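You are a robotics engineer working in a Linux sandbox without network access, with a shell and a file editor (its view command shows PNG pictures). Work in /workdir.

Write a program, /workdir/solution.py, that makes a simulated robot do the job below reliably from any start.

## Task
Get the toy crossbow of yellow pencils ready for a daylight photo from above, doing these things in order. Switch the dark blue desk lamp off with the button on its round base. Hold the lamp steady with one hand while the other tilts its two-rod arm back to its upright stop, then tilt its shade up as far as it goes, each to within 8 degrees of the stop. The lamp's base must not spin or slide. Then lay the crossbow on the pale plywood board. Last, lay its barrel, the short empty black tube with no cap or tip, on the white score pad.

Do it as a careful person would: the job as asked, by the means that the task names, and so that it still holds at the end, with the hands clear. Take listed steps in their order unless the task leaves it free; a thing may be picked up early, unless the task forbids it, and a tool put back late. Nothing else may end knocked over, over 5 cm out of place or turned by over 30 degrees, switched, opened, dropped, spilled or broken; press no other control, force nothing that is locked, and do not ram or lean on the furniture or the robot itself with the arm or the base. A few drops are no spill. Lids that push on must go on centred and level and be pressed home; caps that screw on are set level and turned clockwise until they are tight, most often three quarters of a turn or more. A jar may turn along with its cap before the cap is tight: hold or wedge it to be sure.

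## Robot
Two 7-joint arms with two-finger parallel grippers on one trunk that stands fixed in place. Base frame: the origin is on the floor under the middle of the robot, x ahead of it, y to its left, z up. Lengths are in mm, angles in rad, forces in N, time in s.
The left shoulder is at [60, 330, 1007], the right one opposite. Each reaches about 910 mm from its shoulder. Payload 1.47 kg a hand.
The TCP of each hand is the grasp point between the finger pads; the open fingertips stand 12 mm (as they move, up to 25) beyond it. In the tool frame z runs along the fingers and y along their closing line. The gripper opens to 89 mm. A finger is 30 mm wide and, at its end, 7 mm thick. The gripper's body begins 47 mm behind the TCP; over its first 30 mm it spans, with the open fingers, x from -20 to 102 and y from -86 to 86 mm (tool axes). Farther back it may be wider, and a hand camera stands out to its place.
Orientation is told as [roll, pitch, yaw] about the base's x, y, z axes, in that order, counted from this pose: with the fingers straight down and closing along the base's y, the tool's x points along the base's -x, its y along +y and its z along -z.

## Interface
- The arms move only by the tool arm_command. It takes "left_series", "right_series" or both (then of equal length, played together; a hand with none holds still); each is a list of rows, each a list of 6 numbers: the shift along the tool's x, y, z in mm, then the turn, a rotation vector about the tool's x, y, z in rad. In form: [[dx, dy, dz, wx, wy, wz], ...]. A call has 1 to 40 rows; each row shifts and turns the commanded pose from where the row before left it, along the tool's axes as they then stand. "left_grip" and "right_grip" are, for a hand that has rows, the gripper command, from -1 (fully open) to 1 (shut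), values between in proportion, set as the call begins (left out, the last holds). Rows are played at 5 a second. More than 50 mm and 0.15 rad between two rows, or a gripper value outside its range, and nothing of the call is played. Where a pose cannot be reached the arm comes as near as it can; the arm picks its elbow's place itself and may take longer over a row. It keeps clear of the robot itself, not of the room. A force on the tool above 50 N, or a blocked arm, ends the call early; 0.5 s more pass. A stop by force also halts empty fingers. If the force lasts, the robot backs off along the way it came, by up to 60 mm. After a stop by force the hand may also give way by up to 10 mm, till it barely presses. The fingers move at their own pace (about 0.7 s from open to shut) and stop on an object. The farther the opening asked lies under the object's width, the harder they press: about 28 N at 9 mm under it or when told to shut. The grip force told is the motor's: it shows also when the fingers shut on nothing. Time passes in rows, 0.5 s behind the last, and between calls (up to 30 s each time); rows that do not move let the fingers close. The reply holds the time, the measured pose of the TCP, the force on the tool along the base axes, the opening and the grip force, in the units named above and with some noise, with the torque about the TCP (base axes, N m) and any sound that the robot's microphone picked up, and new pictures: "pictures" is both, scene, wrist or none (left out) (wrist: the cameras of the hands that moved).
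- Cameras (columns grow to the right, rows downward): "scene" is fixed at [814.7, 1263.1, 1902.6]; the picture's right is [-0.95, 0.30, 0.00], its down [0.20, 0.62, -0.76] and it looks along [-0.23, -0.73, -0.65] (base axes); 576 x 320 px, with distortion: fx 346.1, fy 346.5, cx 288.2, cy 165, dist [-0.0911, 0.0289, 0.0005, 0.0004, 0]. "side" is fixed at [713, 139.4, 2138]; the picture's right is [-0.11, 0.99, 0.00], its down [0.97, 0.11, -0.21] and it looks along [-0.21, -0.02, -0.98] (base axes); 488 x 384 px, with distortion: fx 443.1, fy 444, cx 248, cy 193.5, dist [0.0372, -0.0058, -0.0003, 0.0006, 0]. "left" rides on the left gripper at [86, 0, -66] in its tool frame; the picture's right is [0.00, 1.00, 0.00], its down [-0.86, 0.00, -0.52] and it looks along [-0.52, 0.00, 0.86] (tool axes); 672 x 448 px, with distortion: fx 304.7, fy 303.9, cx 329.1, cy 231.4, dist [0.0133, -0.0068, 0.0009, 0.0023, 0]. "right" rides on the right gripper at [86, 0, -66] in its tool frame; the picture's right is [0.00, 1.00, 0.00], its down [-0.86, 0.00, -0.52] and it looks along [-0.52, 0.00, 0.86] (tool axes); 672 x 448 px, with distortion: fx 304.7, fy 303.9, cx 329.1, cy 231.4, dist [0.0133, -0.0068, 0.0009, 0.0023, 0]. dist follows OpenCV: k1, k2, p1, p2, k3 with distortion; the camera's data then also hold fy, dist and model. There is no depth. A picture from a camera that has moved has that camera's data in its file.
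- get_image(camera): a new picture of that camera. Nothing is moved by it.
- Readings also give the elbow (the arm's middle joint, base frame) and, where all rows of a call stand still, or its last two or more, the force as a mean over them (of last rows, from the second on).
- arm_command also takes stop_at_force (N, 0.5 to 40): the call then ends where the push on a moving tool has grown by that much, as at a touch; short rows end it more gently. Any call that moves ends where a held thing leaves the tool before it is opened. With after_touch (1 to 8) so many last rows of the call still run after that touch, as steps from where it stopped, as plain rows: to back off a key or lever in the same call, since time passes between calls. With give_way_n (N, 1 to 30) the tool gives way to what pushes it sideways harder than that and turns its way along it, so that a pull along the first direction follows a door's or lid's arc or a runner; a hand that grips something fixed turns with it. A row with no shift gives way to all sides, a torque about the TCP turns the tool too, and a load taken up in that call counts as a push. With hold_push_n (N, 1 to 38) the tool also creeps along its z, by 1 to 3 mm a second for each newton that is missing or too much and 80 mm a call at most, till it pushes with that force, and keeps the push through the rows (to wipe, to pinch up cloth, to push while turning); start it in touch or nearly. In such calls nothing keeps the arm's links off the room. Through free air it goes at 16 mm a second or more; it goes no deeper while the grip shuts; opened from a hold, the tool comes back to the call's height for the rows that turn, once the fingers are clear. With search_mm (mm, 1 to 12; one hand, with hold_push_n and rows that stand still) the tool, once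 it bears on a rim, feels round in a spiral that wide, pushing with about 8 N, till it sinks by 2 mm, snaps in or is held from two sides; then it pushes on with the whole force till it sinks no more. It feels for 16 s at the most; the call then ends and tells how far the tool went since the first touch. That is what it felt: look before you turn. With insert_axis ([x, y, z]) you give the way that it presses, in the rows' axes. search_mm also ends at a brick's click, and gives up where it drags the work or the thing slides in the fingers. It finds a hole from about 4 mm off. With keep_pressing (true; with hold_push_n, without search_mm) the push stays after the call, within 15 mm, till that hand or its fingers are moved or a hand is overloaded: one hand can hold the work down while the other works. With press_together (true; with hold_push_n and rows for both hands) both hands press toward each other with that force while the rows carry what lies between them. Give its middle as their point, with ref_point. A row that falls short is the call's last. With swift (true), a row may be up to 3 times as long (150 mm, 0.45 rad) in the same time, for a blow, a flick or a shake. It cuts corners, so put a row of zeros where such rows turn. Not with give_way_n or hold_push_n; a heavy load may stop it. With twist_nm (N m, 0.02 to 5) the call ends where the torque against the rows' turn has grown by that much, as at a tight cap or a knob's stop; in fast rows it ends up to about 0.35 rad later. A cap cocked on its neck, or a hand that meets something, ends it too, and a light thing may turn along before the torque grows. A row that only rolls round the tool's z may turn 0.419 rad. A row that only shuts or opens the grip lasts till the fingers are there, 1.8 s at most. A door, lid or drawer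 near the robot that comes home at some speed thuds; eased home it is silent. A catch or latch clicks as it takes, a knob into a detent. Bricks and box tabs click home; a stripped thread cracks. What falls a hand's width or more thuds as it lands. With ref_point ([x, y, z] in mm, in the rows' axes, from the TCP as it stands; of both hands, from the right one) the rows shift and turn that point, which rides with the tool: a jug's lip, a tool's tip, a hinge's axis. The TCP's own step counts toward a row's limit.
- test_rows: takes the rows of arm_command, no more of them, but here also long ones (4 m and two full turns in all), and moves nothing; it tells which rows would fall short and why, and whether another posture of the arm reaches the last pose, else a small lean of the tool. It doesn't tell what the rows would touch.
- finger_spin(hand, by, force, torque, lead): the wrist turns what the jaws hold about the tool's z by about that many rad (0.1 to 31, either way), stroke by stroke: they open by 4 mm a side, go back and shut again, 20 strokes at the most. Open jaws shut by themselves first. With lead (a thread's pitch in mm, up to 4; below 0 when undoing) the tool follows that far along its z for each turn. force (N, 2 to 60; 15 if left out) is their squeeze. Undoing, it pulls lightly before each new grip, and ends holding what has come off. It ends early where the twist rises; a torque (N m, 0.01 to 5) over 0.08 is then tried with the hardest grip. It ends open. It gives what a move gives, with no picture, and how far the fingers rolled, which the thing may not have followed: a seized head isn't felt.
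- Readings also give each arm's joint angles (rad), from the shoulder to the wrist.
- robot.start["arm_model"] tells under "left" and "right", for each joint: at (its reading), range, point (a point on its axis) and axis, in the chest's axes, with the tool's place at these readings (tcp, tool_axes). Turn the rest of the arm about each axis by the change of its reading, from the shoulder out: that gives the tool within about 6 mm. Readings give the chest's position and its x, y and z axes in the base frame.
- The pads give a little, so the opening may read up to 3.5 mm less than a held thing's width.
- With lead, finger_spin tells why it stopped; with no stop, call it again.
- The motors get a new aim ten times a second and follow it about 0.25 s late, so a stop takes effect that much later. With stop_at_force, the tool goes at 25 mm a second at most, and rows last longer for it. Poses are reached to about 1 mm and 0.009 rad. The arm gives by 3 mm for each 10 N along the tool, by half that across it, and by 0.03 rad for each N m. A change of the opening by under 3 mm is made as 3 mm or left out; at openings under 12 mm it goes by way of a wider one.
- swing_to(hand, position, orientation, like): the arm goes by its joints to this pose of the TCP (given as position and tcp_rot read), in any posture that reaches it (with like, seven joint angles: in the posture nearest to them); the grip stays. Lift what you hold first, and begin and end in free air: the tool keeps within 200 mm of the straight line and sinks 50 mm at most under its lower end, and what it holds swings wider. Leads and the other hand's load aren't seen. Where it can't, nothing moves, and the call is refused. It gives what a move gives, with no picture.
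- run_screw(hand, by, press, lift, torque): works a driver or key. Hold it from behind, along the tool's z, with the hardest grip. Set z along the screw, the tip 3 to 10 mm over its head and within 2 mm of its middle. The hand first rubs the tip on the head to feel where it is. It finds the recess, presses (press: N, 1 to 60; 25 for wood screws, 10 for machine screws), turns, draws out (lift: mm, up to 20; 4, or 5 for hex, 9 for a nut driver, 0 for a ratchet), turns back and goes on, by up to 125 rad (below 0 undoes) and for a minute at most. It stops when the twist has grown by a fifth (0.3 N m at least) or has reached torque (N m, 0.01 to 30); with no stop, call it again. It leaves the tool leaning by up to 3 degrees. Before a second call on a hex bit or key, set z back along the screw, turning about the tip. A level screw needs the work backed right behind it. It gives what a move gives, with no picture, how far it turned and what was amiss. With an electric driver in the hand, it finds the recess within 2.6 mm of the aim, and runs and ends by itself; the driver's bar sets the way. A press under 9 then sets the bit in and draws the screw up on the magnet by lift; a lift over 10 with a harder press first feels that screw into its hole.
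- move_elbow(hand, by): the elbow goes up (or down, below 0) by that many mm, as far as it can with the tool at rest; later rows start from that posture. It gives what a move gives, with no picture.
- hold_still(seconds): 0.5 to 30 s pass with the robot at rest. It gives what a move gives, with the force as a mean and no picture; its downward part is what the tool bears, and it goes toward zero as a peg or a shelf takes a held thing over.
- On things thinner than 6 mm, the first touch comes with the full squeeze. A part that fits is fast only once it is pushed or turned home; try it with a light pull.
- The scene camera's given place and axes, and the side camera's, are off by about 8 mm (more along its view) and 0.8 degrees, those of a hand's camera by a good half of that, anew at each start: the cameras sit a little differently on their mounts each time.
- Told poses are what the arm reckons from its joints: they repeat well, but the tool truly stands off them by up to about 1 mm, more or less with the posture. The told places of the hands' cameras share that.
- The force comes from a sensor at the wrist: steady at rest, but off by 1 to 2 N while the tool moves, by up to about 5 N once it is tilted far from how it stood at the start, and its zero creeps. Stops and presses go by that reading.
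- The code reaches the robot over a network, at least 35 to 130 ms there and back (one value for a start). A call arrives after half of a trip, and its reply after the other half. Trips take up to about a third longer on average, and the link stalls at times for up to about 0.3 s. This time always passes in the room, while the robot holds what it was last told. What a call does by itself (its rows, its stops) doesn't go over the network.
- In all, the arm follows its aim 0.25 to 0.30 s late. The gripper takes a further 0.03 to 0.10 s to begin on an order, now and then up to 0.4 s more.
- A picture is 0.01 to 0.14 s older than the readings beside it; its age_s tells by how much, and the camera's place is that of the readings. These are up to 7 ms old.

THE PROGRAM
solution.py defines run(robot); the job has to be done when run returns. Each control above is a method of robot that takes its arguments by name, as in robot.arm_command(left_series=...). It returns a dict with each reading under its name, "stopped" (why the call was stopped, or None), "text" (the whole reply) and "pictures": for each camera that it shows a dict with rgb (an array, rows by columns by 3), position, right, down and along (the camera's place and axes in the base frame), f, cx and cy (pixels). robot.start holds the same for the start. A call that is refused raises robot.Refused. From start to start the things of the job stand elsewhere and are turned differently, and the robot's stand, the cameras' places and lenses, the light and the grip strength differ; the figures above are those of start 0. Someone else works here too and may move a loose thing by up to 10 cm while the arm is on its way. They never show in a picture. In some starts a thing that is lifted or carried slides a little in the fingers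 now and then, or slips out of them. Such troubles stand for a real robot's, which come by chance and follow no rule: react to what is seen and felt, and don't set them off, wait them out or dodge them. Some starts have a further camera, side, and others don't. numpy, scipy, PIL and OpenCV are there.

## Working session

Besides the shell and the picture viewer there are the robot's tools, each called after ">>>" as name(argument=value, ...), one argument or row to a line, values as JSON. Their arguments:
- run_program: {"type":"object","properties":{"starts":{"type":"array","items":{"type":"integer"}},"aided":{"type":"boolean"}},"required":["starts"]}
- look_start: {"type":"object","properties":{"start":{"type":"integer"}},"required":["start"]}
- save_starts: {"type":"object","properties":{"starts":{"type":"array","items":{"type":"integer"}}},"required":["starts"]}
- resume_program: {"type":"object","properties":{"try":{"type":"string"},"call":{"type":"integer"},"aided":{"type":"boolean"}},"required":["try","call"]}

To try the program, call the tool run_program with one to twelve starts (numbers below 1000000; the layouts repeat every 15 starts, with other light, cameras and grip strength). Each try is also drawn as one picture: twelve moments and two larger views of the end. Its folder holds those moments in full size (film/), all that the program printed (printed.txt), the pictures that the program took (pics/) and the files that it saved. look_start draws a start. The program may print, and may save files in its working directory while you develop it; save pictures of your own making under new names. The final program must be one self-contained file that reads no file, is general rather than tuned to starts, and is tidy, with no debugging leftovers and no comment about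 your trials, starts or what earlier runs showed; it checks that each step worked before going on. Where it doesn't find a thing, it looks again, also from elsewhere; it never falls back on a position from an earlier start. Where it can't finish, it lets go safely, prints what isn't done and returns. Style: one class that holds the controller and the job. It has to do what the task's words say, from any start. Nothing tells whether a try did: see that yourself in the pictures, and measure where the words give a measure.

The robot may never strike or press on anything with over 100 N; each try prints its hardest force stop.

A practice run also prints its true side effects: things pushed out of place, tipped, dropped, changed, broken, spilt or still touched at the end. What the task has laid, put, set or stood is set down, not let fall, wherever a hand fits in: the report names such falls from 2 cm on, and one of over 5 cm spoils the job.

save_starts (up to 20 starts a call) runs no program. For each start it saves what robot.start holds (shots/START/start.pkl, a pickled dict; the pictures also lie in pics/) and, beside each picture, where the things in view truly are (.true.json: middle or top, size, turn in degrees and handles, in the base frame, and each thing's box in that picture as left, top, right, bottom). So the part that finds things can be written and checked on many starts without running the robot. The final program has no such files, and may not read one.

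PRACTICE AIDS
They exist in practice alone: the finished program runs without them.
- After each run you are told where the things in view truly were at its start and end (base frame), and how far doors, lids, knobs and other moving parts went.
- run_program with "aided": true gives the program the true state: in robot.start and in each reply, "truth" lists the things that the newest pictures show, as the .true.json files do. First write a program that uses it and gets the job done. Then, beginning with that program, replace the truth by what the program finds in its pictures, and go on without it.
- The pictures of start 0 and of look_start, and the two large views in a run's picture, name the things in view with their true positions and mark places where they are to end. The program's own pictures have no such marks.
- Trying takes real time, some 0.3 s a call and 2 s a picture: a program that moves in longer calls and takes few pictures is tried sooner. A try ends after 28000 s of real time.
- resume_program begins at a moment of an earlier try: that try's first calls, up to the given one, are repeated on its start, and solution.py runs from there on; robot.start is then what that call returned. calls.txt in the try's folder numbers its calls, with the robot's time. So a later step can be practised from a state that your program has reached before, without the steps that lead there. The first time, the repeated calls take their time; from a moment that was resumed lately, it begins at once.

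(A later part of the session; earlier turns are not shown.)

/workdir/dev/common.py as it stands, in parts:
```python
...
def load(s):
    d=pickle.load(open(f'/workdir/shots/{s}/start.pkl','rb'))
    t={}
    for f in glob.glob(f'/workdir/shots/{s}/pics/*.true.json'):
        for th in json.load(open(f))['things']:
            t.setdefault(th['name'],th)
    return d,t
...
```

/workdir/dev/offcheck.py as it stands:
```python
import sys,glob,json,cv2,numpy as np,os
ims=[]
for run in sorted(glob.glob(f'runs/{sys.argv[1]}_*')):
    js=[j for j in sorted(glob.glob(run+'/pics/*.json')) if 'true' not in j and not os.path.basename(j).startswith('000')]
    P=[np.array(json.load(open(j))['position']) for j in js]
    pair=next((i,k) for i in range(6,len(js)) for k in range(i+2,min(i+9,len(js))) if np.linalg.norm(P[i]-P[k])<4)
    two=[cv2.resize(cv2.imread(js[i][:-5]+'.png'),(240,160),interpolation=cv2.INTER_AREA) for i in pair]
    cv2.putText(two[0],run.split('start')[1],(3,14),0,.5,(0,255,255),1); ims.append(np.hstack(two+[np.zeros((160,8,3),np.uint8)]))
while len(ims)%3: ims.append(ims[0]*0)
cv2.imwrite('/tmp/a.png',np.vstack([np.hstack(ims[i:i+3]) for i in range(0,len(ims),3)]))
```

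View /tmp/a.png

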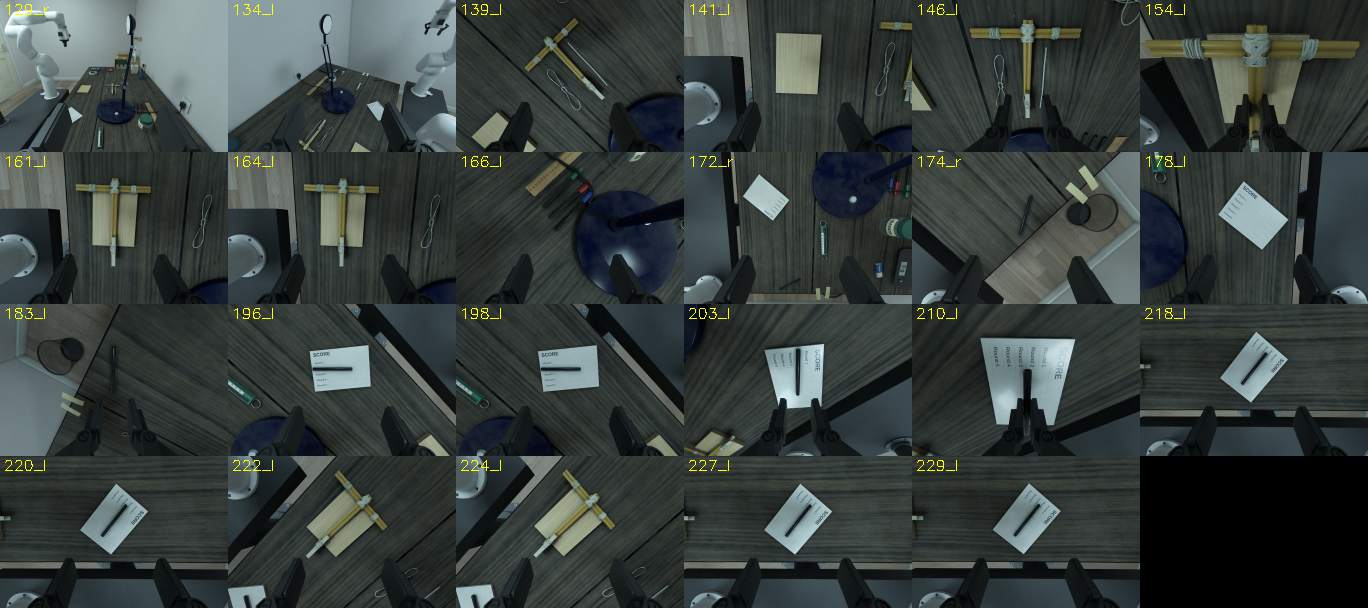

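>>> run_program(
  starts=[459237,764308,246329,639466,52473,887123],
  aided=false,
)

```text
start 459237: the program ran to its end; ended at 342 s after 170 calls; force stops 0; side effects: none; picture: runs/018_start459237/film.png
truly, at the start (base frame, mm): lamp button middle [660.0, 160.0, 779.0], slid to -0.0 (shut 0.0, open 3.0); desk lamp middle [650.0, 230.0, 863.0], turned -90.0 degrees; lamp arm middle [644.0, 230.0, 1061.0], turned to 15.3 degrees (shut -25.0, open 35.0); lamp head middle [461.0, 231.0, 1161.0], turned to 0.0 degrees (shut -50.0, open 25.0); pencil crossbow middle [628.0, 547.0, 760.0], turned -90.0 degrees; plywood board middle [286.0, 557.0, 756.0], turned 64.0 degrees; pen barrel middle [307.0, 3.0, 754.0], turned 145.0 degrees; score pad middle [342.0, 271.0, 753.0], turned 76.0 degrees
truly, at the end (base frame, mm): lamp button middle [660.0, 160.0, 779.0], slid to -0.0 (shut 0.0, open 3.0); desk lamp middle [650.0, 230.0, 863.0], turned -90.0 degrees; lamp arm middle [725.0, 230.0, 1080.0], turned to -25.0 degrees (shut -25.0, open 35.0); lamp head middle [727.0, 231.0, 1323.0], turned to -50.0 degrees (shut -50.0, open 25.0); pencil crossbow middle [280.0, 550.0, 772.0], turned -114.0 degrees; plywood board middle [286.0, 557.0, 756.0], turned 64.0 degrees; pen barrel middle [343.0, 269.0, 760.0], turned 76.0 degrees; score pad middle [342.0, 271.0, 753.0], turned 76.0 degrees; clothes peg trigger middle [255.0, 492.0, 783.0], turned to -0.0 degrees (shut 0.0, open 19.0)
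truly, parts that move: lamp button slides from 0 (shut) to 3 (open) mm: -0 at the start, -0 to 1.9 on the way, -0 at the end; lamp arm turns from -25 (shut) to 35 (open) degrees: 15.3 at the start, -25 to 15.8 on the way, -25 at the end; lamp head turns from -50 (shut) to 25 (open) degrees: 0 at the start, -50 to 0.8 on the way, -50 at the end; clothes peg trigger turns from 0 (shut) to 19 (open) degrees: -0 at the start, -0 to -0 on the way, -0 at the end; spring balance hook slides from 0 (shut) to 62 (open) mm: 0 at the start, 0 to 0 on the way, 0 at the end; kitchen scale tare button slides from 0 (shut) to 2 (open) mm: -0 at the start, -0 to -0 on the way, -0 at the end
Done: the lamp is off and tilted back, and the crossbow and its barrel are laid out.

start 764308: the program ran to its end; ended at 341 s after 166 calls; force stops 0; side effects: none; picture: runs/018_start764308/film.png
truly, at the start (base frame, mm): lamp button middle [660.0, 60.0, 779.0], slid to -0.0 (shut 0.0, open 3.0); desk lamp middle [650.0, 130.0, 863.0], turned -90.0 degrees; lamp arm middle [644.0, 130.0, 1061.0], turned to 15.3 degrees (shut -25.0, open 35.0); lamp head middle [461.0, 131.0, 1161.0], turned to 0.0 degrees (shut -50.0, open 25.0); pencil crossbow middle [628.0, 447.0, 760.0], turned -90.0 degrees; plywood board middle [336.0, 393.0, 756.0], turned -58.0 degrees; pen barrel middle [286.0, -72.0, 754.0], turned -59.0 degrees; score pad middle [397.0, 132.0, 753.0], turned 29.0 degrees
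truly, at the end (base frame, mm): lamp button middle [660.0, 60.0, 779.0], slid to -0.0 (shut 0.0, open 3.0); desk lamp middle [650.0, 130.0, 863.0], turned -90.0 degrees; lamp arm middle [725.0, 130.0, 1080.0], turned to -25.0 degrees (shut -25.0, open 35.0); lamp head middle [727.0, 131.0, 1323.0], turned to -50.0 degrees (shut -50.0, open 25.0); pencil crossbow middle [343.0, 378.0, 772.0], turned -57.0 degrees; plywood board middle [336.0, 393.0, 756.0], turned -58.0 degrees; pen barrel middle [396.0, 131.0, 760.0], turned 28.0 degrees; score pad middle [397.0, 132.0, 753.0], turned 29.0 degrees
truly, parts that move: lamp button slides from 0 (shut) to 3 (open) mm: -0 at the start, -0 to 0.9 on the way, -0 at the end; lamp arm turns from -25 (shut) to 35 (open) degrees: 15.3 at the start, -25 to 15.8 on the way, -25 at the end; lamp head turns from -50 (shut) to 25 (open) degrees: 0 at the start, -50 to 0.7 on the way, -50 at the end; clothes peg trigger turns from 0 (shut) to 19 (open) degrees: -0 at the start, -0 to -0 on the way, -0 at the end; spring balance hook slides from 0 (shut) to 62 (open) mm: 0 at the start, 0 to 0 on the way, 0 at the end
Done: the lamp is off and tilted back, and the crossbow and its barrel are laid out.

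start 246329: the program ran to its end; ended at 351 s after 176 calls; force stops 0; side effects: none; picture: runs/018_start246329/film.png
truly, at the start (base frame, mm): lamp button middle [660.0, 160.0, 779.0], slid to -0.0 (shut 0.0, open 3.0); desk lamp middle [650.0, 230.0, 863.0], turned -90.0 degrees; lamp arm middle [644.0, 230.0, 1061.0], turned to 15.3 degrees (shut -25.0, open 35.0); lamp head middle [461.0, 231.0, 1161.0], turned to 0.0 degrees (shut -50.0, open 25.0); pencil crossbow middle [628.0, 547.0, 760.0], turned -90.0 degrees; plywood board middle [390.0, 531.0, 756.0], turned 114.0 degrees; pen barrel middle [429.0, -160.0, 754.0], turned 102.0 degrees; score pad middle [386.0, 235.0, 753.0], turned 179.0 degrees
truly, at the end (base frame, mm): lamp button middle [660.0, 160.0, 779.0], slid to -0.0 (shut 0.0, open 3.0); desk lamp middle [650.0, 230.0, 863.0], turned -90.0 degrees; lamp arm middle [725.0, 230.0, 1080.0], turned to -25.0 degrees (shut -25.0, open 35.0); lamp head middle [727.0, 231.0, 1323.0], turned to -50.0 degrees (shut -50.0, open 25.0); pencil crossbow middle [394.0, 517.0, 772.0], turned -64.0 degrees; plywood board middle [390.0, 531.0, 756.0], turned 114.0 degrees; pen barrel middle [388.0, 234.0, 760.0], turned -2.0 degrees; score pad middle [386.0, 235.0, 753.0], turned 179.0 degrees
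truly, parts that move: lamp button slides from 0 (shut) to 3 (open) mm: -0 at the start, -0 to 2.2 on the way, -0 at the end; lamp arm turns from -25 (shut) to 35 (open) degrees: 15.3 at the start, -25 to 15.8 on the way, -25 at the end; lamp head turns from -50 (shut) to 25 (open) degrees: 0 at the start, -50 to 0.5 on the way, -50 at the end; clothes peg trigger turns from 0 (shut) to 19 (open) degrees: -0 at the start, -0 to -0 on the way, -0 at the end; spring balance hook slides from 0 (shut) to 62 (open) mm: 0 at the start, 0 to 0 on the way, 0 at the end; kitchen scale tare button slides from 0 (shut) to 2 (open) mm: -0 at the start, -0 to -0 on the way, -0 at the end
Done: the lamp is off and tilted back, and the crossbow and its barrel are laid out.

start 639466: the program ran to its end; ended at 332 s after 167 calls; force stops 0; side effects: none; picture: runs/018_start639466/film.png
truly, at the start (base frame, mm): lamp button middle [660.0, 260.0, 779.0], slid to -0.0 (shut 0.0, open 3.0); desk lamp middle [650.0, 330.0, 863.0], turned -90.0 degrees; lamp arm middle [644.0, 330.0, 1061.0], turned to 15.3 degrees (shut -25.0, open 35.0); lamp head middle [461.0, 331.0, 1161.0], turned to 0.0 degrees (shut -50.0, open 25.0); pencil crossbow middle [628.0, 647.0, 760.0], turned -90.0 degrees; plywood board middle [391.0, 586.0, 756.0], turned -22.0 degrees; pen barrel middle [342.0, 38.0, 754.0], turned -59.0 degrees; score pad middle [300.0, 395.0, 753.0], turned 132.0 degrees
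truly, at the end (base frame, mm): lamp button middle [660.0, 260.0, 779.0], slid to -0.0 (shut 0.0, open 3.0); desk lamp middle [650.0, 330.0, 863.0], turned -90.0 degrees; lamp arm middle [725.0, 330.0, 1080.0], turned to -25.0 degrees (shut -25.0, open 35.0); lamp head middle [727.0, 331.0, 1323.0], turned to -50.0 degrees (shut -50.0, open 25.0); pencil crossbow middle [405.0, 578.0, 772.0], turned -21.0 degrees; plywood board middle [391.0, 586.0, 756.0], turned -22.0 degrees; pen barrel middle [297.0, 395.0, 760.0], turned -48.0 degrees; score pad middle [300.0, 395.0, 753.0], turned 132.0 degrees
truly, parts that move: lamp button slides from 0 (shut) to 3 (open) mm: -0 at the start, -0 to 2.3 on the way, -0 at the end; lamp arm turns from -25 (shut) to 35 (open) degrees: 15.3 at the start, -25 to 15.8 on the way, -25 at the end; lamp head turns from -50 (shut) to 25 (open) degrees: 0 at the start, -50 to 0.5 on the way, -50 at the end; clothes peg trigger turns from 0 (shut) to 19 (open) degrees: -0 at the start, -0 to -0 on the way, -0 at the end; spring balance hook slides from 0 (shut) to 62 (open) mm: 0 at the start, 0 to 0 on the way, 0 at the end; kitchen scale tare button slides from 0 (shut) to 2 (open) mm: -0 at the start, -0 to -0 on the way, -0 at the end
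Done: the lamp is off and tilted back, and the crossbow and its barrel are laid out.

start 52473: the program ran to its end; ended at 353 s after 172 calls; force stops 0; side effects: none; picture: runs/018_start52473/film.png
truly, at the start (base frame, mm): lamp button middle [660.0, 260.0, 779.0], slid to -0.0 (shut 0.0, open 3.0); desk lamp middle [650.0, 330.0, 863.0], turned -90.0 degrees; lamp arm middle [644.0, 330.0, 1061.0], turned to 15.3 degrees (shut -25.0, open 35.0); lamp head middle [461.0, 331.0, 1161.0], turned to 0.0 degrees (shut -50.0, open 25.0); pencil crossbow middle [628.0, 647.0, 760.0], turned -90.0 degrees; plywood board middle [401.0, 695.0, 756.0], turned 102.0 degrees; pen barrel middle [486.0, 113.0, 754.0], turned -150.0 degrees; score pad middle [394.0, 465.0, 753.0], turned -117.0 degrees
truly, at the end (base frame, mm): lamp button middle [660.0, 260.0, 779.0], slid to -0.0 (shut 0.0, open 3.0); desk lamp middle [650.0, 330.0, 863.0], turned -90.0 degrees; lamp arm middle [725.0, 330.0, 1080.0], turned to -25.0 degrees (shut -25.0, open 35.0); lamp head middle [727.0, 331.0, 1323.0], turned to -50.0 degrees (shut -50.0, open 25.0); pencil crossbow middle [402.0, 679.0, 772.0], turned -78.0 degrees; plywood board middle [401.0, 695.0, 756.0], turned 102.0 degrees; pen barrel middle [396.0, 466.0, 760.0], turned -118.0 degrees; score pad middle [394.0, 465.0, 753.0], turned -117.0 degrees
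truly, parts that move: lamp button slides from 0 (shut) to 3 (open) mm: -0 at the start, -0 to 2.3 on the way, -0 at the end; lamp arm turns from -25 (shut) to 35 (open) degrees: 15.3 at the start, -25 to 15.8 on the way, -25 at the end; lamp head turns from -50 (shut) to 25 (open) degrees: 0 at the start, -50 to 0.4 on the way, -50 at the end; clothes peg trigger turns from 0 (shut) to 19 (open) degrees: -0 at the start, -0 to -0 on the way, -0 at the end; spring balance hook slides from 0 (shut) to 62 (open) mm: 0 at the start, 0 to 0 on the way, 0 at the end; kitchen scale tare button slides from 0 (shut) to 2 (open) mm: -0 at the start, -0 to -0 on the way, -0 at the end
Done: the lamp is off and tilted back, and the crossbow and its barrel are laid out.

start 887123: the program ran to its end; ended at 349 s after 176 calls; force stops 0; side effects: none; picture: runs/018_start887123/film.png
truly, at the start (base frame, mm): lamp button middle [660.0, -340.0, 779.0], slid to -0.0 (shut 0.0, open 3.0); desk lamp middle [650.0, -270.0, 863.0], turned -90.0 degrees; lamp arm middle [644.0, -270.0, 1061.0], turned to 15.3 degrees (shut -25.0, open 35.0); lamp head middle [461.0, -269.0, 1161.0], turned to 0.0 degrees (shut -50.0, open 25.0); pencil crossbow middle [628.0, 47.0, 760.0], turned -90.0 degrees; plywood board middle [385.0, 45.0, 756.0], turned 85.0 degrees; pen barrel middle [331.0, -600.0, 754.0], turned -97.0 degrees; score pad middle [305.0, -276.0, 753.0], turned 114.0 degrees
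truly, at the end (base frame, mm): lamp button middle [660.0, -340.0, 779.0], slid to -0.0 (shut 0.0, open 3.0); desk lamp middle [650.0, -270.0, 863.0], turned -90.0 degrees; lamp arm middle [725.0, -270.0, 1080.0], turned to -25.0 degrees (shut -25.0, open 35.0); lamp head middle [727.0, -269.0, 1323.0], turned to -50.0 degrees (shut -50.0, open 25.0); pencil crossbow middle [381.0, 31.0, 772.0], turned -94.0 degrees; plywood board middle [385.0, 45.0, 756.0], turned 85.0 degrees; pen barrel middle [305.0, -276.0, 760.0], turned -66.0 degrees; score pad middle [305.0, -276.0, 753.0], turned 114.0 degrees
truly, parts that move: lamp button slides from 0 (shut) to 3 (open) mm: -0 at the start, -0 to 1.5 on the way, -0 at the end; lamp arm turns from -25 (shut) to 35 (open) degrees: 15.3 at the start, -25 to 15.8 on the way, -25 at the end; lamp head turns from -50 (shut) to 25 (open) degrees: 0 at the start, -50 to 0.3 on the way, -50 at the end; spring balance hook slides from 0 (shut) to 62 (open) mm: 0 at the start, 0 to 0 on the way, 0 at the end; clothes peg trigger turns from 0 (shut) to 19 (open) degrees: -0 at the start, -0 to -0 on the way, -0 at the end; red target paddle turns from 0 (shut) to 92 (open) degrees: -0 at the start, -0 to -0 on the way, -0 at the end; kitchen scale tare button slides from 0 (shut) to 2 (open) mm: -0 at the start, -0 to -0 on the way, -0 at the end; blue target paddle turns from 0 (shut) to 92 (open) degrees: -0 at the start, -0 to -0 on the way, -0 at the end
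Done: the lamp is off and tilted back, and the crossbow and its barrel are laid out.
```

```bash
cd /workdir && md5sum solution.py final_v1.py && wc -l solution.py && python3 dev/offcheck.py 018 && ls runs | tail -20
```

```text
1cbcc5b6f56ab5fe0937ee4713cd738e  solution.py
1cbcc5b6f56ab5fe0937ee4713cd738e  final_v1.py
1309 solution.py
016_start16
016_start303
017_start252601
017_start30010
017_start353943
017_start522549
017_start613830
017_start642473
017_start680240
017_start728842
017_start730697
017_start783199
017_start827606
017_start828741
018_start246329
018_start459237
018_start52473
018_start639466
018_start764308
018_start887123
```

```bash
cd /workdir && cat dev/offcheck.py; ls runs/017_start828741; sed -n 150,225p runs/017_start828741/calls.txt | cut -c1-220; cat runs/017_start828741/printed.txt | head -40
```

```text
import sys,glob,json,cv2,numpy as np,os
ims=[]
for run in sorted(glob.glob(f'runs/{sys.argv[1]}_*')):
    js=[j for j in sorted(glob.glob(run+'/pics/*.json')) if 'true' not in j and not os.path.basename(j).startswith('000')]
    P=[np.array(json.load(open(j))['position']) for j in js]
    pair=next((i,k) for i in range(6,len(js)) for k in range(i+2,min(i+9,len(js))) if np.linalg.norm(P[i]-P[k])<4)
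    two=[cv2.resize(cv2.imread(js[i][:-5]+'.png'),(240,160),interpolation=cv2.INTER_AREA) for i in pair]
    cv2.putText(two[0],run.split('start')[1],(3,14),0,.5,(0,255,255),1); ims.append(np.hstack(two+[np.zeros((160,8,3),np.uint8)]))
while len(ims)%3: ims.append(ims[0]*0)
cv2.imwrite('/tmp/a.png',np.vstack([np.hstack(ims[i:i+3]) for i in range(0,len(ims),3)]))
calls.txt
film
film.png
pics
printed.txt
solution.py
150 311.6 s arm_command
151 313.3 s arm_command
152 315.1 s arm_command
153 321.3 s arm_command
154 323.0 s arm_command
155 324.4 s arm_command
156 325.6 s arm_command
157 329.1 s swing_to
158 330.8 s arm_command
159 331.6 s arm_command
160 332.9 s swing_to
161 333.9 s arm_command
162 336.3 s arm_command
163 339.6 s swing_to
164 340.4 s arm_command
165 341.2 s arm_command
166 343.1 s arm_command
167 347.7 s arm_command
168 348.6 s arm_command
169 350.0 s arm_command
170 351.6 s arm_command
171 353.3 s arm_command
172 354.1 s arm_command
173 358.8 s arm_command
174 360.3 s arm_command
175 361.7 s arm_command
176 362.9 s arm_command
177 365.1 s swing_to
178 367.0 s arm_command
179 367.8 s arm_command
180 369.2 s swing_to
181 370.0 s arm_command
182 372.4 s swing_to
183 373.2 s arm_command
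184 374.8 s swing_to
185 375.6 s arm_command
186 377.9 s swing_to
187 378.8 s arm_command
188 380.0 s swing_to
189 381.0 s arm_command
190 383.5 s swing_to
191 385.7 s swing_to
Done: the lamp is off and tilted back, and the crossbow and its barrel are laid out.
```

View /tmp/a.png

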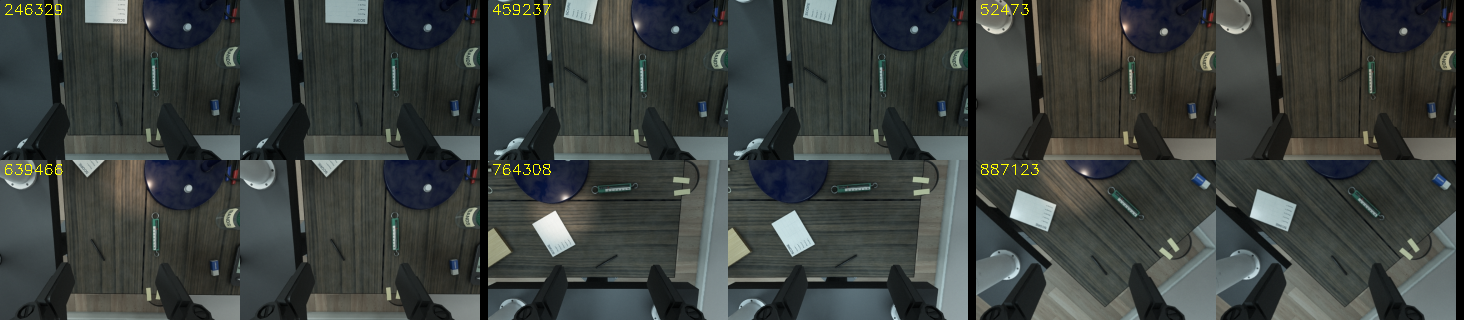

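```bash
cd /workdir && sed -n 1,420p solution.py
```

```text
"""Readies a toy crossbow for a daylight photo: lamp off and tilted away, crossbow and barrel laid out.

Lengths are in mm, angles in rad and forces in N; places are in the robot's base frame.
"""
from functools import partial
from itertools import combinations, product
from types import SimpleNamespace

import cv2
import numpy as np
from scipy import ndimage
from scipy.optimize import least_squares, minimize
from scipy.spatial.distance import cdist
from scipy.spatial.transform import Rotation

HANDS = ("left", "right")
UP = np.array([0.0, 0.0, 1.0])
FINGERS_DOWN = np.diag([-1.0, 1.0, -1.0])
DEG = np.pi / 180
CIRCLE = np.array([(np.cos(angle), np.sin(angle), 0.0) for angle in np.arange(0, 360, 10) * DEG])

# Balls that cover an arm stretched upright: link, place from the shoulder, radius.
ARM_BALLS = np.array([
    (0, 0, 0, -200, 70), (0, 0, 0, -100, 70), (1, 0, 0, 0, 85), (2, 0, -75, 30, 62), (2, 0, -65, 125, 60),
    (2, 0, 0, 170, 68), (3, 15, 0, 240, 68), (3, 52, 0, 293, 92), (4, 10, 0, 370, 88), (4, -25, 0, 440, 62),
    (5, -25, 0, 505, 62), (5, -25, 0, 570, 80), (5, -25, 0, 635, 86), (6, -90, 0, 640, 58),
    (6, -101, 0, 690, 50), (6, -101, 0, 732, 46)], float)
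MAST_BALLS = np.array([(-100, 0, z, 50) for z in range(780, 1480, 60)] + [(-70, 0, 1540, 130)], float)
BENT = np.array([0.0, 0.2, 0.0, 1.7, 0.0, 1.2, 0.0])
PARKED = np.array([-1.35, -0.5, 0.0, 1.9, 0.0, 1.7, 0.0])
FULL_OPENING = 88.8
# Corners of a finger as its own camera sees it: half its width, outward from its pad, back from its tip.
FINGER_PIECES = ([(19, -4, 4), (19, 10, 4), (19, -4, -60), (19, 20, -40), (19, 24, -60)],
                 [(19, -4, -48), (19, 24, -44), (19, 56, -62), (19, 60, -100), (19, -30, -100)])
DESK_HEIGHT = 750.0
DESK_REACH = 800.0
WORK_AREA = np.array([(180.0, -900.0), (950.0, 900.0)])
CAMERA_PLACE = np.array([86.0, 0.0, -66.0])

# The lamp, in its own axes: forward (to the shade), sideways, up, from the middle of its foot.
BASE_RADIUS, BASE_RIM, BASE_TOP = 139.0, 14.0, 26.0
BUTTON = np.array([-10.0, 70.0, 33.0])
HOLD_SPOT = np.array([115.0, 0.0, 20.0])
ARM_PIVOT = np.array([-60.0, 0.0, 210.0])
ARM_LENGTH, ROD_OFFSET = 257.7, 22.0
ARM_STOP = -6.9 * DEG      # lean of the rods from the vertical at their upright stop
SHADE_STOP = 11.6 * DEG    # bend of the neck from the rods with the shade fully up
SHADE_REACH, SHADE_RADIUS, SHADE_FACE = 115.0, 51.0, 22.0
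# Radius and height of the rings that shape the base, the button from its top and the shade from its face.
BASE_RINGS = np.array([(136.5, 0), (138, BASE_RIM), (90, BASE_TOP)])
BUTTON_RINGS = np.array([(14, -7), (14, -4), (10, 0)])
SHADE_RINGS = np.array([(47, 0), (47, 9), (30, 33)])
HOLD_FORCE = 25.0

# Loose things, in their own axes from the spot that is gripped or laid on. The outline runs anticlockwise and is
# seen at the given height; width is that of the bar or plate; boxes (from, to, half width, top) enclose the thing;
# rise is how high above its underside the fingertips take it; feet are the spots that must come to lie on a plate.
# A sighting counts from least_match and least_seen on.
CROSSBOW = SimpleNamespace(
    name="crossbow", width=15, height=8, rise=2.5, boxes=[(-122, 86, 10, 22), (58, 76, 89, 10)],
    feet=[(-50, 0), (64, -20), (64, 20)], least_match=0.48, least_seen=0.6,
    outline=[(-40, -7.5), (59.5, -7.5), (59.5, -87.5), (74.5, -87.5), (74.5, 0), (74.5, 87.5), (59.5, 87.5),
             (59.5, 7.5), (-40, 7.5)])
BARREL = SimpleNamespace(
    name="barrel", width=9, height=4, rise=1.2, boxes=[(-51, 51, 5, 9)],
    feet=[(-54, 0), (54, 0)], least_match=0.55, least_seen=0.95,
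    outline=[(-50, -4.5), (0, -4.5), (50, -4.5), (50, 4.5), (0, 4.5), (-50, 4.5), (-50, -4.5)])
BOARD = SimpleNamespace(
    name="board", width=110, height=12, boxes=[(-75, 75, 55, 12)], least_match=0.55, least_seen=0.5,
    outline=[(-75, -55), (75, -55), (75, 55), (-75, 55), (-75, -55)])
PAD = SimpleNamespace(
    name="score pad", width=105, height=6, boxes=[(-74, 74, 52.5, 6)], least_match=0.55, least_seen=0.5,
    outline=[(-74, -52.5), (74, -52.5), (74, 52.5), (-74, 52.5), (-74, -52.5)])
PLATES = (BOARD, PAD)
CARRY_HEIGHT = 36.0
GRIP_PLAY = 20.0
MAP_CELL = 1.5


class Unfinished(Exception):
    """A step of the job could not be done."""


class CrossbowPhoto:
    """Controller for both arms, and the job itself."""

    def __init__(self, robot):
        self.robot = robot
        self.state = robot.start
        self.random = np.random.default_rng(0)
        self.chains = {hand: self.read_chain(hand) for hand in HANDS}
        self.aim = {hand: self.pose(hand) for hand in HANDS}
        self.mount = {hand: np.zeros(6) for hand in HANDS}
        self.desk = DESK_HEIGHT
        self.lamp = None
        self.lamp_doubt = 0.0
        self.hold = None
        self.held = None
        self.overviews = []
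        self.known = {}

    # ------------------------------------------------------------------ geometry

    @staticmethod
    def unit(vector):
        vector = np.asarray(vector, float)
        return vector / np.linalg.norm(vector, axis=-1, keepdims=True)

    @staticmethod
    def heading(angle):
        return np.array([np.cos(angle), np.sin(angle), 0.0])

    @staticmethod
    def turn(vector):
        return Rotation.from_rotvec(vector).as_matrix()

    def axes(self, z, x_near):
        """Tool axes with the fingers along z and the camera's side as near as can be to x_near."""
        z = self.unit(z)
        x = self.unit(x_near - z * np.dot(x_near, z))
        return np.column_stack([x, np.cross(z, x), z])

    @staticmethod
    def tip_length(opening):
        """How far the fingertips stand beyond the TCP; the fingers swing on 55 mm links."""
        return np.sqrt(55.0 ** 2 - (opening / 2 - 9) ** 2) - 30

    @staticmethod
    def other(hand):
        return HANDS[1 - HANDS.index(hand)]

    # ------------------------------------------------------------------ readings

    def pose(self, hand):
        turned = Rotation.from_euler("xyz", self.state[f"{hand}_tcp_rot"]).as_matrix()
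        return np.array(self.state[f"{hand}_position"], float), turned @ FINGERS_DOWN

    def joints(self, hand):
        return np.array(self.state[f"{hand}_joint angles"], float)

    def force(self, hand):
        return np.array(self.state[f"{hand}_contact_force"], float)

    def opening(self, hand):
        return float(self.state[f"{hand}_gripper_width"])

    def shoulder(self, hand):
        return self.chains[hand].points[0]

    # ------------------------------------------------------------------ kinematics

    def read_chain(self, hand):
        """The arm's joint axes and tool, restated for all joint angles at zero."""
        model = self.state["arm_model"][hand]
        origin, chest = np.array(self.state["chest position"]), np.array(self.state["chest axes"])
        told = SimpleNamespace(points=origin + np.array(model["point"]) @ chest,
                               axes=self.unit(np.array(model["axis"]) @ chest))
        turns, shifts = (part[0] for part in self.link_frames(told, -np.array([model["at"]])))
        tool = Rotation.from_matrix((np.array(model["tool_axes"]) @ chest).T).as_matrix()
        return SimpleNamespace(points=np.einsum("jab,jb->ja", turns[:7], told.points) + shifts[:7],
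                               axes=np.einsum("jab,jb->ja", turns[:7], told.axes),
                               tcp=turns[7] @ (origin + np.array(model["tcp"]) @ chest) + shifts[7],
                               tool=turns[7] @ tool, limits=np.array(model["range"]))

    def link_frames(self, chain, q):
        turns, shifts = [np.tile(np.eye(3), (len(q), 1, 1))], [np.zeros((len(q), 3))]
        for point, axis, angle in zip(chain.points, chain.axes, q.T):
            pivot = turns[-1] @ point + shifts[-1]
            turns.append(turns[-1] @ self.turn(angle[:, None] * axis))
            shifts.append(pivot - turns[-1] @ point)
        return np.stack(turns, 1), np.stack(shifts, 1)

    def forward(self, hand, q):
        """TCP, tool axes and Jacobian (lengths in units of 300 mm) for each row of joint angles."""
        chain = self.chains[hand]
        turns, shifts = self.link_frames(chain, q)
        tcp = turns[:, 7] @ chain.tcp + shifts[:, 7]
        points = np.einsum("njab,jb->nja", turns[:, :7], chain.points) + shifts[:, :7]
        axes = np.einsum("njab,jb->nja", turns[:, :7], chain.axes)
        jacobian = np.concatenate([np.cross(axes, tcp[:, None] - points) / 300, axes], 2).transpose(0, 2, 1)
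        return tcp, turns[:, 7] @ chain.tool, jacobian

    def inverse(self, hand, places, tools, q, rounds):
        """Moves each row of joint angles the shortest way to its pose, and tells which arrive."""
        q, busy = q.copy(), np.arange(len(q))
        for _ in range(rounds):
            tcp, tool, jacobian = self.forward(hand, q[busy])
            twist = Rotation.from_matrix(tools[busy] @ tool.transpose(0, 2, 1)).as_rotvec()
            error = np.concatenate([(places[busy] - tcp) / 300, twist], 1)
            far = np.abs(error).max(1) > 5e-4
            busy, error, jacobian = busy[far], error[far], jacobian[far]
            if not len(busy):
                break
            back = jacobian.transpose(0, 2, 1)
            step = (back @ np.linalg.solve(jacobian @ back + 1e-3 * np.eye(6), error[..., None]))[..., 0]
            q[busy] += step / np.maximum(1, np.abs(step).max(1, keepdims=True) / 0.35)
        return q, ~np.isin(np.arange(len(q)), busy)

    # ------------------------------------------------------------------ clearance

    def balls(self, hand, q, opening):
        """Centres and radii of balls that cover the arm; the last four cover the fingers."""
        chain, tip, half = self.chains[hand], self.tip_length(opening), opening / 2
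        pairs = [(18, -120, 42), (24, -85, 36), (26, -62, 26), (half + 27, tip - 72, 22),
                 (half + 10, tip - 42, 19), (half + 4, tip - 15, 17)]
        gripper = np.array([(-48, 0, -100, 28), (94, 0, -78, 24), (58, 0, -102, 16)]
                           + [(0, side * y, z, r) for y, z, r in pairs for side in (-1, 1)])
        links = np.r_[ARM_BALLS[:, 0], [7] * len(gripper)].astype(int)
        centres = np.vstack([chain.points[0] + ARM_BALLS[:, 1:4], chain.tcp + gripper[:, :3] @ chain.tool.T])
        turns, shifts = self.link_frames(chain, q)
        return (np.einsum("nkab,kb->nka", turns[:, links], centres) + shifts[:, links],
                np.r_[ARM_BALLS[:, 4], gripper[:, 3]])

    def lamp_frames(self, lamp):
        """Origin and axes of the lamp's base, arm and head; the last two have z along the rods and the neck."""
        base = np.array([lamp.x, lamp.y, self.desk]), self.turn(UP * lamp.yaw)
        arm = base[0] + base[1] @ ARM_PIVOT, base[1] @ self.turn([0, lamp.lean, 0])
        head = arm[0] + arm[1][:, 2] * ARM_LENGTH, arm[1] @ self.turn([0, lamp.bend, 0])
        return base, arm, head

    def lamp_rods(self, lamp):
        """Ends and radius of the lamp's post, hinges, rods and neck."""
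        base, arm, head = self.lamp_frames(lamp)
        parts = [(base, (ARM_PIVOT[0], 0, BASE_TOP), ARM_PIVOT, 10), (arm, (0, -22, 0), (0, 22, 0), 15),
                 (arm, (0, -ROD_OFFSET, 0), (0, -ROD_OFFSET, ARM_LENGTH), 4.5),
                 (arm, (0, ROD_OFFSET, 0), (0, ROD_OFFSET, ARM_LENGTH), 4.5),
                 (head, (0, -24, 0), (0, 24, 0), 10), (head, (0, 0, 0), (0, 0, 75), 7)]
        return [(origin + axes @ a, origin + axes @ b, radius) for (origin, axes), a, b, radius in parts]

    def lamp_distance(self, points, lamp):
        base, _, head = self.lamp_frames(lamp)
        gaps = []
        for a, b, radius in self.lamp_rods(lamp):
            share = np.clip((points - a) @ (b - a) / np.dot(b - a, b - a), 0, 1)
            gaps.append(np.linalg.norm(points - a - share[..., None] * (b - a), axis=-1) - radius)
        discs = [(base[0], UP, BASE_RADIUS, BASE_TOP),
                 (head[0] + head[1] @ (4, 0, SHADE_REACH), head[1][:, 0], SHADE_RADIUS, 19)]
        for middle, normal, radius, half in discs:
            along = (points - middle) @ normal
            across = np.linalg.norm(points - middle - along[..., None] * normal, axis=-1)
            gaps.append(np.hypot(np.maximum(across - radius, 0), np.maximum(np.abs(along) - half, 0)))
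        return np.min(gaps, 0) - self.lamp_doubt

    def clearance(self, hand, q, opening, lamp=None, floor=0.0, working=False):
        """Least gap to the desk (raised by floor), the lamp and the robot; working fingers are left out."""
        centres, radii = self.balls(hand, q, opening)
        room = centres[:, 2:, 2] - self.desk - floor
        if lamp or self.lamp:
            room = np.minimum(room, self.lamp_distance(centres[:, 2:], lamp or self.lamp))
        room = (room - radii[2:])[:, :-4 if working else None]
        other = self.other(hand)
        beside, beside_radii = self.balls(other, self.joints(other)[None], self.opening(other))
        fixed = np.vstack([np.column_stack([beside[0], beside_radii]), MAST_BALLS])
        robot = np.linalg.norm(centres[:, 5:, None] - fixed[:, :3], axis=-1) - radii[5:, None] - fixed[:, 3]
        own = np.linalg.norm(centres[:, 12:, None] - centres[:, None, :8], axis=-1) - radii[12:, None] - radii[:8]
        return np.min([room.min(1), robot.min((1, 2)), own.min((1, 2)) + 20], 0)

    def joint_margin(self, hand, q):
        """Least turn left in any joint; the wrist is also kept from folding the camera onto the forearm."""
        low, high = self.chains[hand].limits.T
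        return np.minimum(np.minimum(q - low, high - q).min(1), q[:, 5] + 1.0)

    # ------------------------------------------------------------------ planning

    def choose(self, hand, ways, opening, lamps=None, costs=None, gap=12.0, posture=None, seeds=10):
        """Picks the way (a list of tool poses) and the posture that the arm can follow best, or None.

        lamps gives the lamp's shape at each pose, where it changes. With a posture, all ways begin from it.
        """
        places = np.array([[place for place, _ in way] for way in ways])
        tools = np.array([[tool for _, tool in way] for way in ways])
        index = np.repeat(np.arange(len(ways)), seeds if posture is None else 1)
        if posture is None:
            q = BENT + self.random.uniform(-1, 1, (len(index), 7)) * [0.6, 0.4, 0.7, 0.4, 1.8, 0.6, 2.6]
            offset = places[index, 0] - 200 * tools[index, 0, :, 2] - self.shoulder(hand)
            q[:, 0] += np.arctan2(offset[:, 1], offset[:, 0]) * np.sign(self.chains[hand].axes[0, 2])
        else:
            q = np.tile(posture, (len(index), 1))
        first, least, agility = q, np.full(len(q), np.inf), np.full(len(q), np.inf)
        for step in range(places.shape[1]):
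            q, fine = self.inverse(hand, places[index, step], tools[index, step], q, 25 if step else 40)
            if step == 0:
                if posture is None:
                    q = (q + np.pi) % (2 * np.pi) - np.pi
                first = q
            least = np.minimum(least, self.clearance(hand, q, opening, lamps and lamps[step], working=step > 0))
            agility = np.minimum(agility, np.linalg.svd(self.forward(hand, q)[2], compute_uv=False)[:, -1])
            fine &= (least > gap) & (self.joint_margin(hand, q) > 0.12) & (agility > 0.05)
            index, q, first, least, agility = index[fine], q[fine], first[fine], least[fine], agility[fine]
            if not len(index):
                return None
        cost = (0.8 * np.abs(first[:, 2]) + 0.08 * np.abs(first - self.joints(hand)).max(1) + 0.06 / agility
                - np.minimum(least, 60) / 60 + (0 if costs is None else np.array(costs)[index]))
        best = np.argmin(cost)
        return SimpleNamespace(hand=hand, index=index[best], way=ways[index[best]], posture=first[best],
                               cost=cost[best])

    def route(self, hand, goal):
        """Postures between which straight joint moves stay clear of everything, or None."""
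        start, opening = self.joints(hand), self.opening(hand)
        ends = np.array([start, goal])
        lowest = self.balls(hand, ends, opening)
        floor = np.clip((lowest[0][:, 2:, 2] - lowest[1][2:]).min() - self.desk - 35, 0, 70)
        gaps = np.minimum(self.clearance(hand, ends, opening, floor=floor) - 3, 30)
        farthest = max(self.forward(hand, ends)[0][:, 0].max() + 40, 520)

        def free(a, b):
            q = np.linspace(a, b, int(np.abs(b - a).max() / 0.04) + 2)
            needed = np.full(len(q), 30.0)
            for end, gap in zip(ends, gaps):
                needed = np.minimum(needed, gap + 40 * np.maximum(np.abs(q - end).max(1) - 0.1, 0))
            return np.all(self.clearance(hand, q, opening, floor=floor) > needed)

        trees = [[start]], [[goal]]
        if free(start, goal):
            return [goal]
        for attempt in range(1500):
            spread = np.array([1, 1, 0.6, 1, 0.8, 0.8, 0.5]) * min(0.3 + attempt / 300, 1.0)
            via = start + (goal - start) * self.random.uniform() + self.random.normal(size=7) * spread
            if (self.joint_margin(hand, via[None])[0] < 0.1 or self.forward(hand, via[None])[0][0, 0] > farthest
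                    or self.clearance(hand, via[None], opening, floor=125)[0] < 35):
                continue
            links = []
            for tree in trees:
                nearest = min(tree, key=lambda path: np.linalg.norm(path[-1] - via))
                links.append(next((path for path in (tree[0], nearest) if free(path[-1], via)), None))
                if links[-1]:
                    tree.append(links[-1] + [via])
            if all(links):
                return links[0][1:] + [via] + links[1][::-1]
        return None

    # ------------------------------------------------------------------ moving

    def call(self, hand, control, /, **arguments):
        """Runs one control and tells whether it fell short. Then, or after a swing, the aim is the measured pose."""
        self.state = getattr(self.robot, control)(**arguments)
        short = bool(self.state["stopped"]) or "out of reach" in self.state["text"]
        if short or control == "swing_to":
            self.aim[hand] = self.pose(hand)
        return short

    def swing(self, hand, goal):
        """Goes through free air to a posture, in legs short enough to keep to the planned route."""
        route = self.route(hand, goal)
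        for posture in route or []:
            share = 0.0
            while share < 1.0:
                share = self.swing_leg(hand, posture)
                if not share:
                    return False
        return route is not None

    def swing_leg(self, hand, posture):
        """Swings as far toward a posture as one move may, and returns that share of the way."""
        start = self.joints(hand)
        for share in (1.0, 0.7, 0.5, 0.35, 0.2, 0.1):
            q = np.linspace(start, start + (posture - start) * share, 13)
            tcp, tool, _ = self.forward(hand, q)
            bulge = np.linalg.norm(tcp - np.linspace(tcp[0], tcp[-1], len(q)), axis=1).max()
            if bulge > 110 or tcp[:, 2].min() < min(tcp[0, 2], tcp[-1, 2]) - 25:
                continue
            turned = Rotation.from_matrix(tool[-1] @ FINGERS_DOWN.T).as_euler("xyz")
            try:
                short = self.call(hand, "swing_to", hand=hand, position=tcp[-1].tolist(),
                                  orientation=turned.tolist(), like=q[-1].tolist())
            except self.robot.Refused:
                continue
            return 0.0 if short else share
        return 0.0

    def glide(self, hand, poses, step=30.0, opening=None, rest=0, **options):
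        """Plays straight moves through the poses, then rest still rows, and tells whether the hand fell short."""
        place, tool = self.aim[hand]
        rows = []
        for next_place, next_tool in poses:
            twist = Rotation.from_matrix(tool.T @ next_tool).as_rotvec()
            length = max(np.linalg.norm(next_place - place), np.linalg.norm(twist) * max(250, step / 0.12))
            count = int(length / step) + 1
            for _ in range(count):
                rows.append([*(tool.T @ (next_place - place) / count), *(twist / count)])
                tool = tool @ self.turn(twist / count)
            place = next_place
        rows = np.array(rows + [[0.0] * 6] * rest).tolist()
        if opening is not None:
            options[f"{hand}_grip"] = float(np.clip(1 - 2 * opening / FULL_OPENING, -1, 1))
        self.aim[hand] = place, tool
        return any(self.call(hand, "arm_command", **{f"{hand}_series": rows[first:first + 40]}, **options)
                   for first in range(0, len(rows), 40))

    def shift(self, hand, by, **options):
        place, tool = self.aim[hand]
        return self.glide(hand, [(place + by, tool)], **options)

    def set_opening(self, hand, opening):
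        return self.glide(hand, [], opening=opening, rest=3)

    def touch(self, hand, by, force=2.5):
        """Moves slowly until the tool meets something, and tells whether it did."""
        self.shift(hand, by, step=1.5, stop_at_force=force)
        return bool(self.state["stopped"])

    def go_to(self, plan):
        """Swings to the first pose of a plan, if there is one, and tells whether the hand got there."""
        return plan is not None and self.swing(plan.hand, plan.posture) and not self.glide(plan.hand, plan.way[:1])

    def park(self, hand):
        return np.abs(self.joints(hand) - PARKED).max() < 0.1 or self.swing(hand, PARKED)

    # ------------------------------------------------------------------ pictures

    def read_view(self, camera, picture):
        """A picture with its camera's data, the pixels that the robot leaves free, and its tones."""
        axes = np.column_stack([picture[key] for key in ("right", "down", "along")])
        lens = [[picture["f"], 0, picture["cx"]], [0, picture.get("fy", picture["f"]), picture["cy"]], [0, 0, 1]]
        view = SimpleNamespace(
            camera=camera, rgb=np.array(picture["rgb"], np.uint8), position=np.array(picture["position"], float),
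            axes=Rotation.from_matrix(axes).as_matrix(), lens=np.array(lens, float),
            dist=np.array(picture.get("dist", np.zeros(5)), float), trust=1.0 if camera in HANDS else 0.5)
        view.free = ~self.robot_shadow(view)
```

```bash
cd /workdir && cat > /tmp/off2.py <<'E'
import sys,glob,json,cv2,numpy as np,os
rows=[]
for run in sorted(glob.glob('runs/018_*')):
    js=[j for j in sorted(glob.glob(run+'/pics/*.json')) if 'true' not in j and not os.path.basename(j).startswith('000')]
    P=[np.array(json.load(open(j))['position']) for j in js]
    pair=next((i,k) for i in range(6,len(js)) for k in range(i+2,min(i+9,len(js))) if np.linalg.norm(P[i]-P[k])<4)
    a,b=[cv2.imread(js[i][:-5]+'.png').astype(np.float32) for i in pair]
    A,B=cv2.GaussianBlur(a,(0,0),9),cv2.GaussianBlur(b,(0,0),9)
    r=np.log((A[...,2]+3)/(B[...,2]+3)); r-=np.median(r)
    print(run,[os.path.basename(js[i]) for i in pair],'max drop %.2f max rise %.2f'%(r.max(),-r.min()))
    d=cv2.applyColorMap(np.clip(128+r*300,0,255).astype(np.uint8),cv2.COLORMAP_JET)
    t=[cv2.resize(x,(270,180),interpolation=cv2.INTER_AREA) for x in (np.clip(a*1.6,0,255).astype(np.uint8),np.clip(b*1.6,0,255).astype(np.uint8),d)]
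    cv2.putText(t[0],run.split('start')[1],(3,14),0,.5,(0,255,255),1)
    rows.append(np.hstack(t))
cv2.imwrite('/tmp/b.png',np.vstack([np.hstack(rows[i:i+2]) for i in (0,2,4)]))
E
python3 /tmp/off2.py; ls runs/017_start828741/pics | grep png | tr '\n' ' '; ls runs/017_start828741/film; sed -n 176,240p runs/017_start828741/calls.txt
```

```text
runs/018_start246329 ['028_right.json', '041_right.json'] max drop 1.48 max rise 0.12
runs/018_start459237 ['027_right.json', '040_right.json'] max drop 1.52 max rise 0.32
runs/018_start52473 ['031_right.json', '044_right.json'] max drop 1.42 max rise 0.16
runs/018_start639466 ['030_right.json', '043_right.json'] max drop 1.38 max rise 0.21
runs/018_start764308 ['026_right.json', '041_right.json'] max drop 1.44 max rise 0.16
runs/018_start887123 ['035_right.json', '051_right.json'] max drop 1.48 max rise 0.10
000_left.png 000_right.png 000_scene.png 000_side.png 004_left.png 007_left.png 009_left.png 014_right.png 017_right.png 019_right.png 026_right.png 032_right.png 041_right.png 051_right.png 129_right.png 134_left.png 139_left.png 141_left.png 146_left.png 154_left.png 161_left.png 164_left.png 166_left.png 172_right.png 174_right.png 178_left.png 183_left.png 196_left.png 198_left.png 203_left.png 210_left.png 218_left.png 220_left.png 222_left.png 224_left.png 227_left.png 229_left.png 00_0s.png
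01_26s.png
02_57s.png
03_81s.png
04_98s.png
05_124s.png
06_145s.png
07_181s.png
08_213s.png
09_269s.png
10_321s.png
11_386s.png
176 362.9 s arm_command
177 365.1 s swing_to
178 367.0 s arm_command
179 367.8 s arm_command
180 369.2 s swing_to
181 370.0 s arm_command
182 372.4 s swing_to
183 373.2 s arm_command
184 374.8 s swing_to
185 375.6 s arm_command
186 377.9 s swing_to
187 378.8 s arm_command
188 380.0 s swing_to
189 381.0 s arm_command
190 383.5 s swing_to
191 385.7 s swing_to
```

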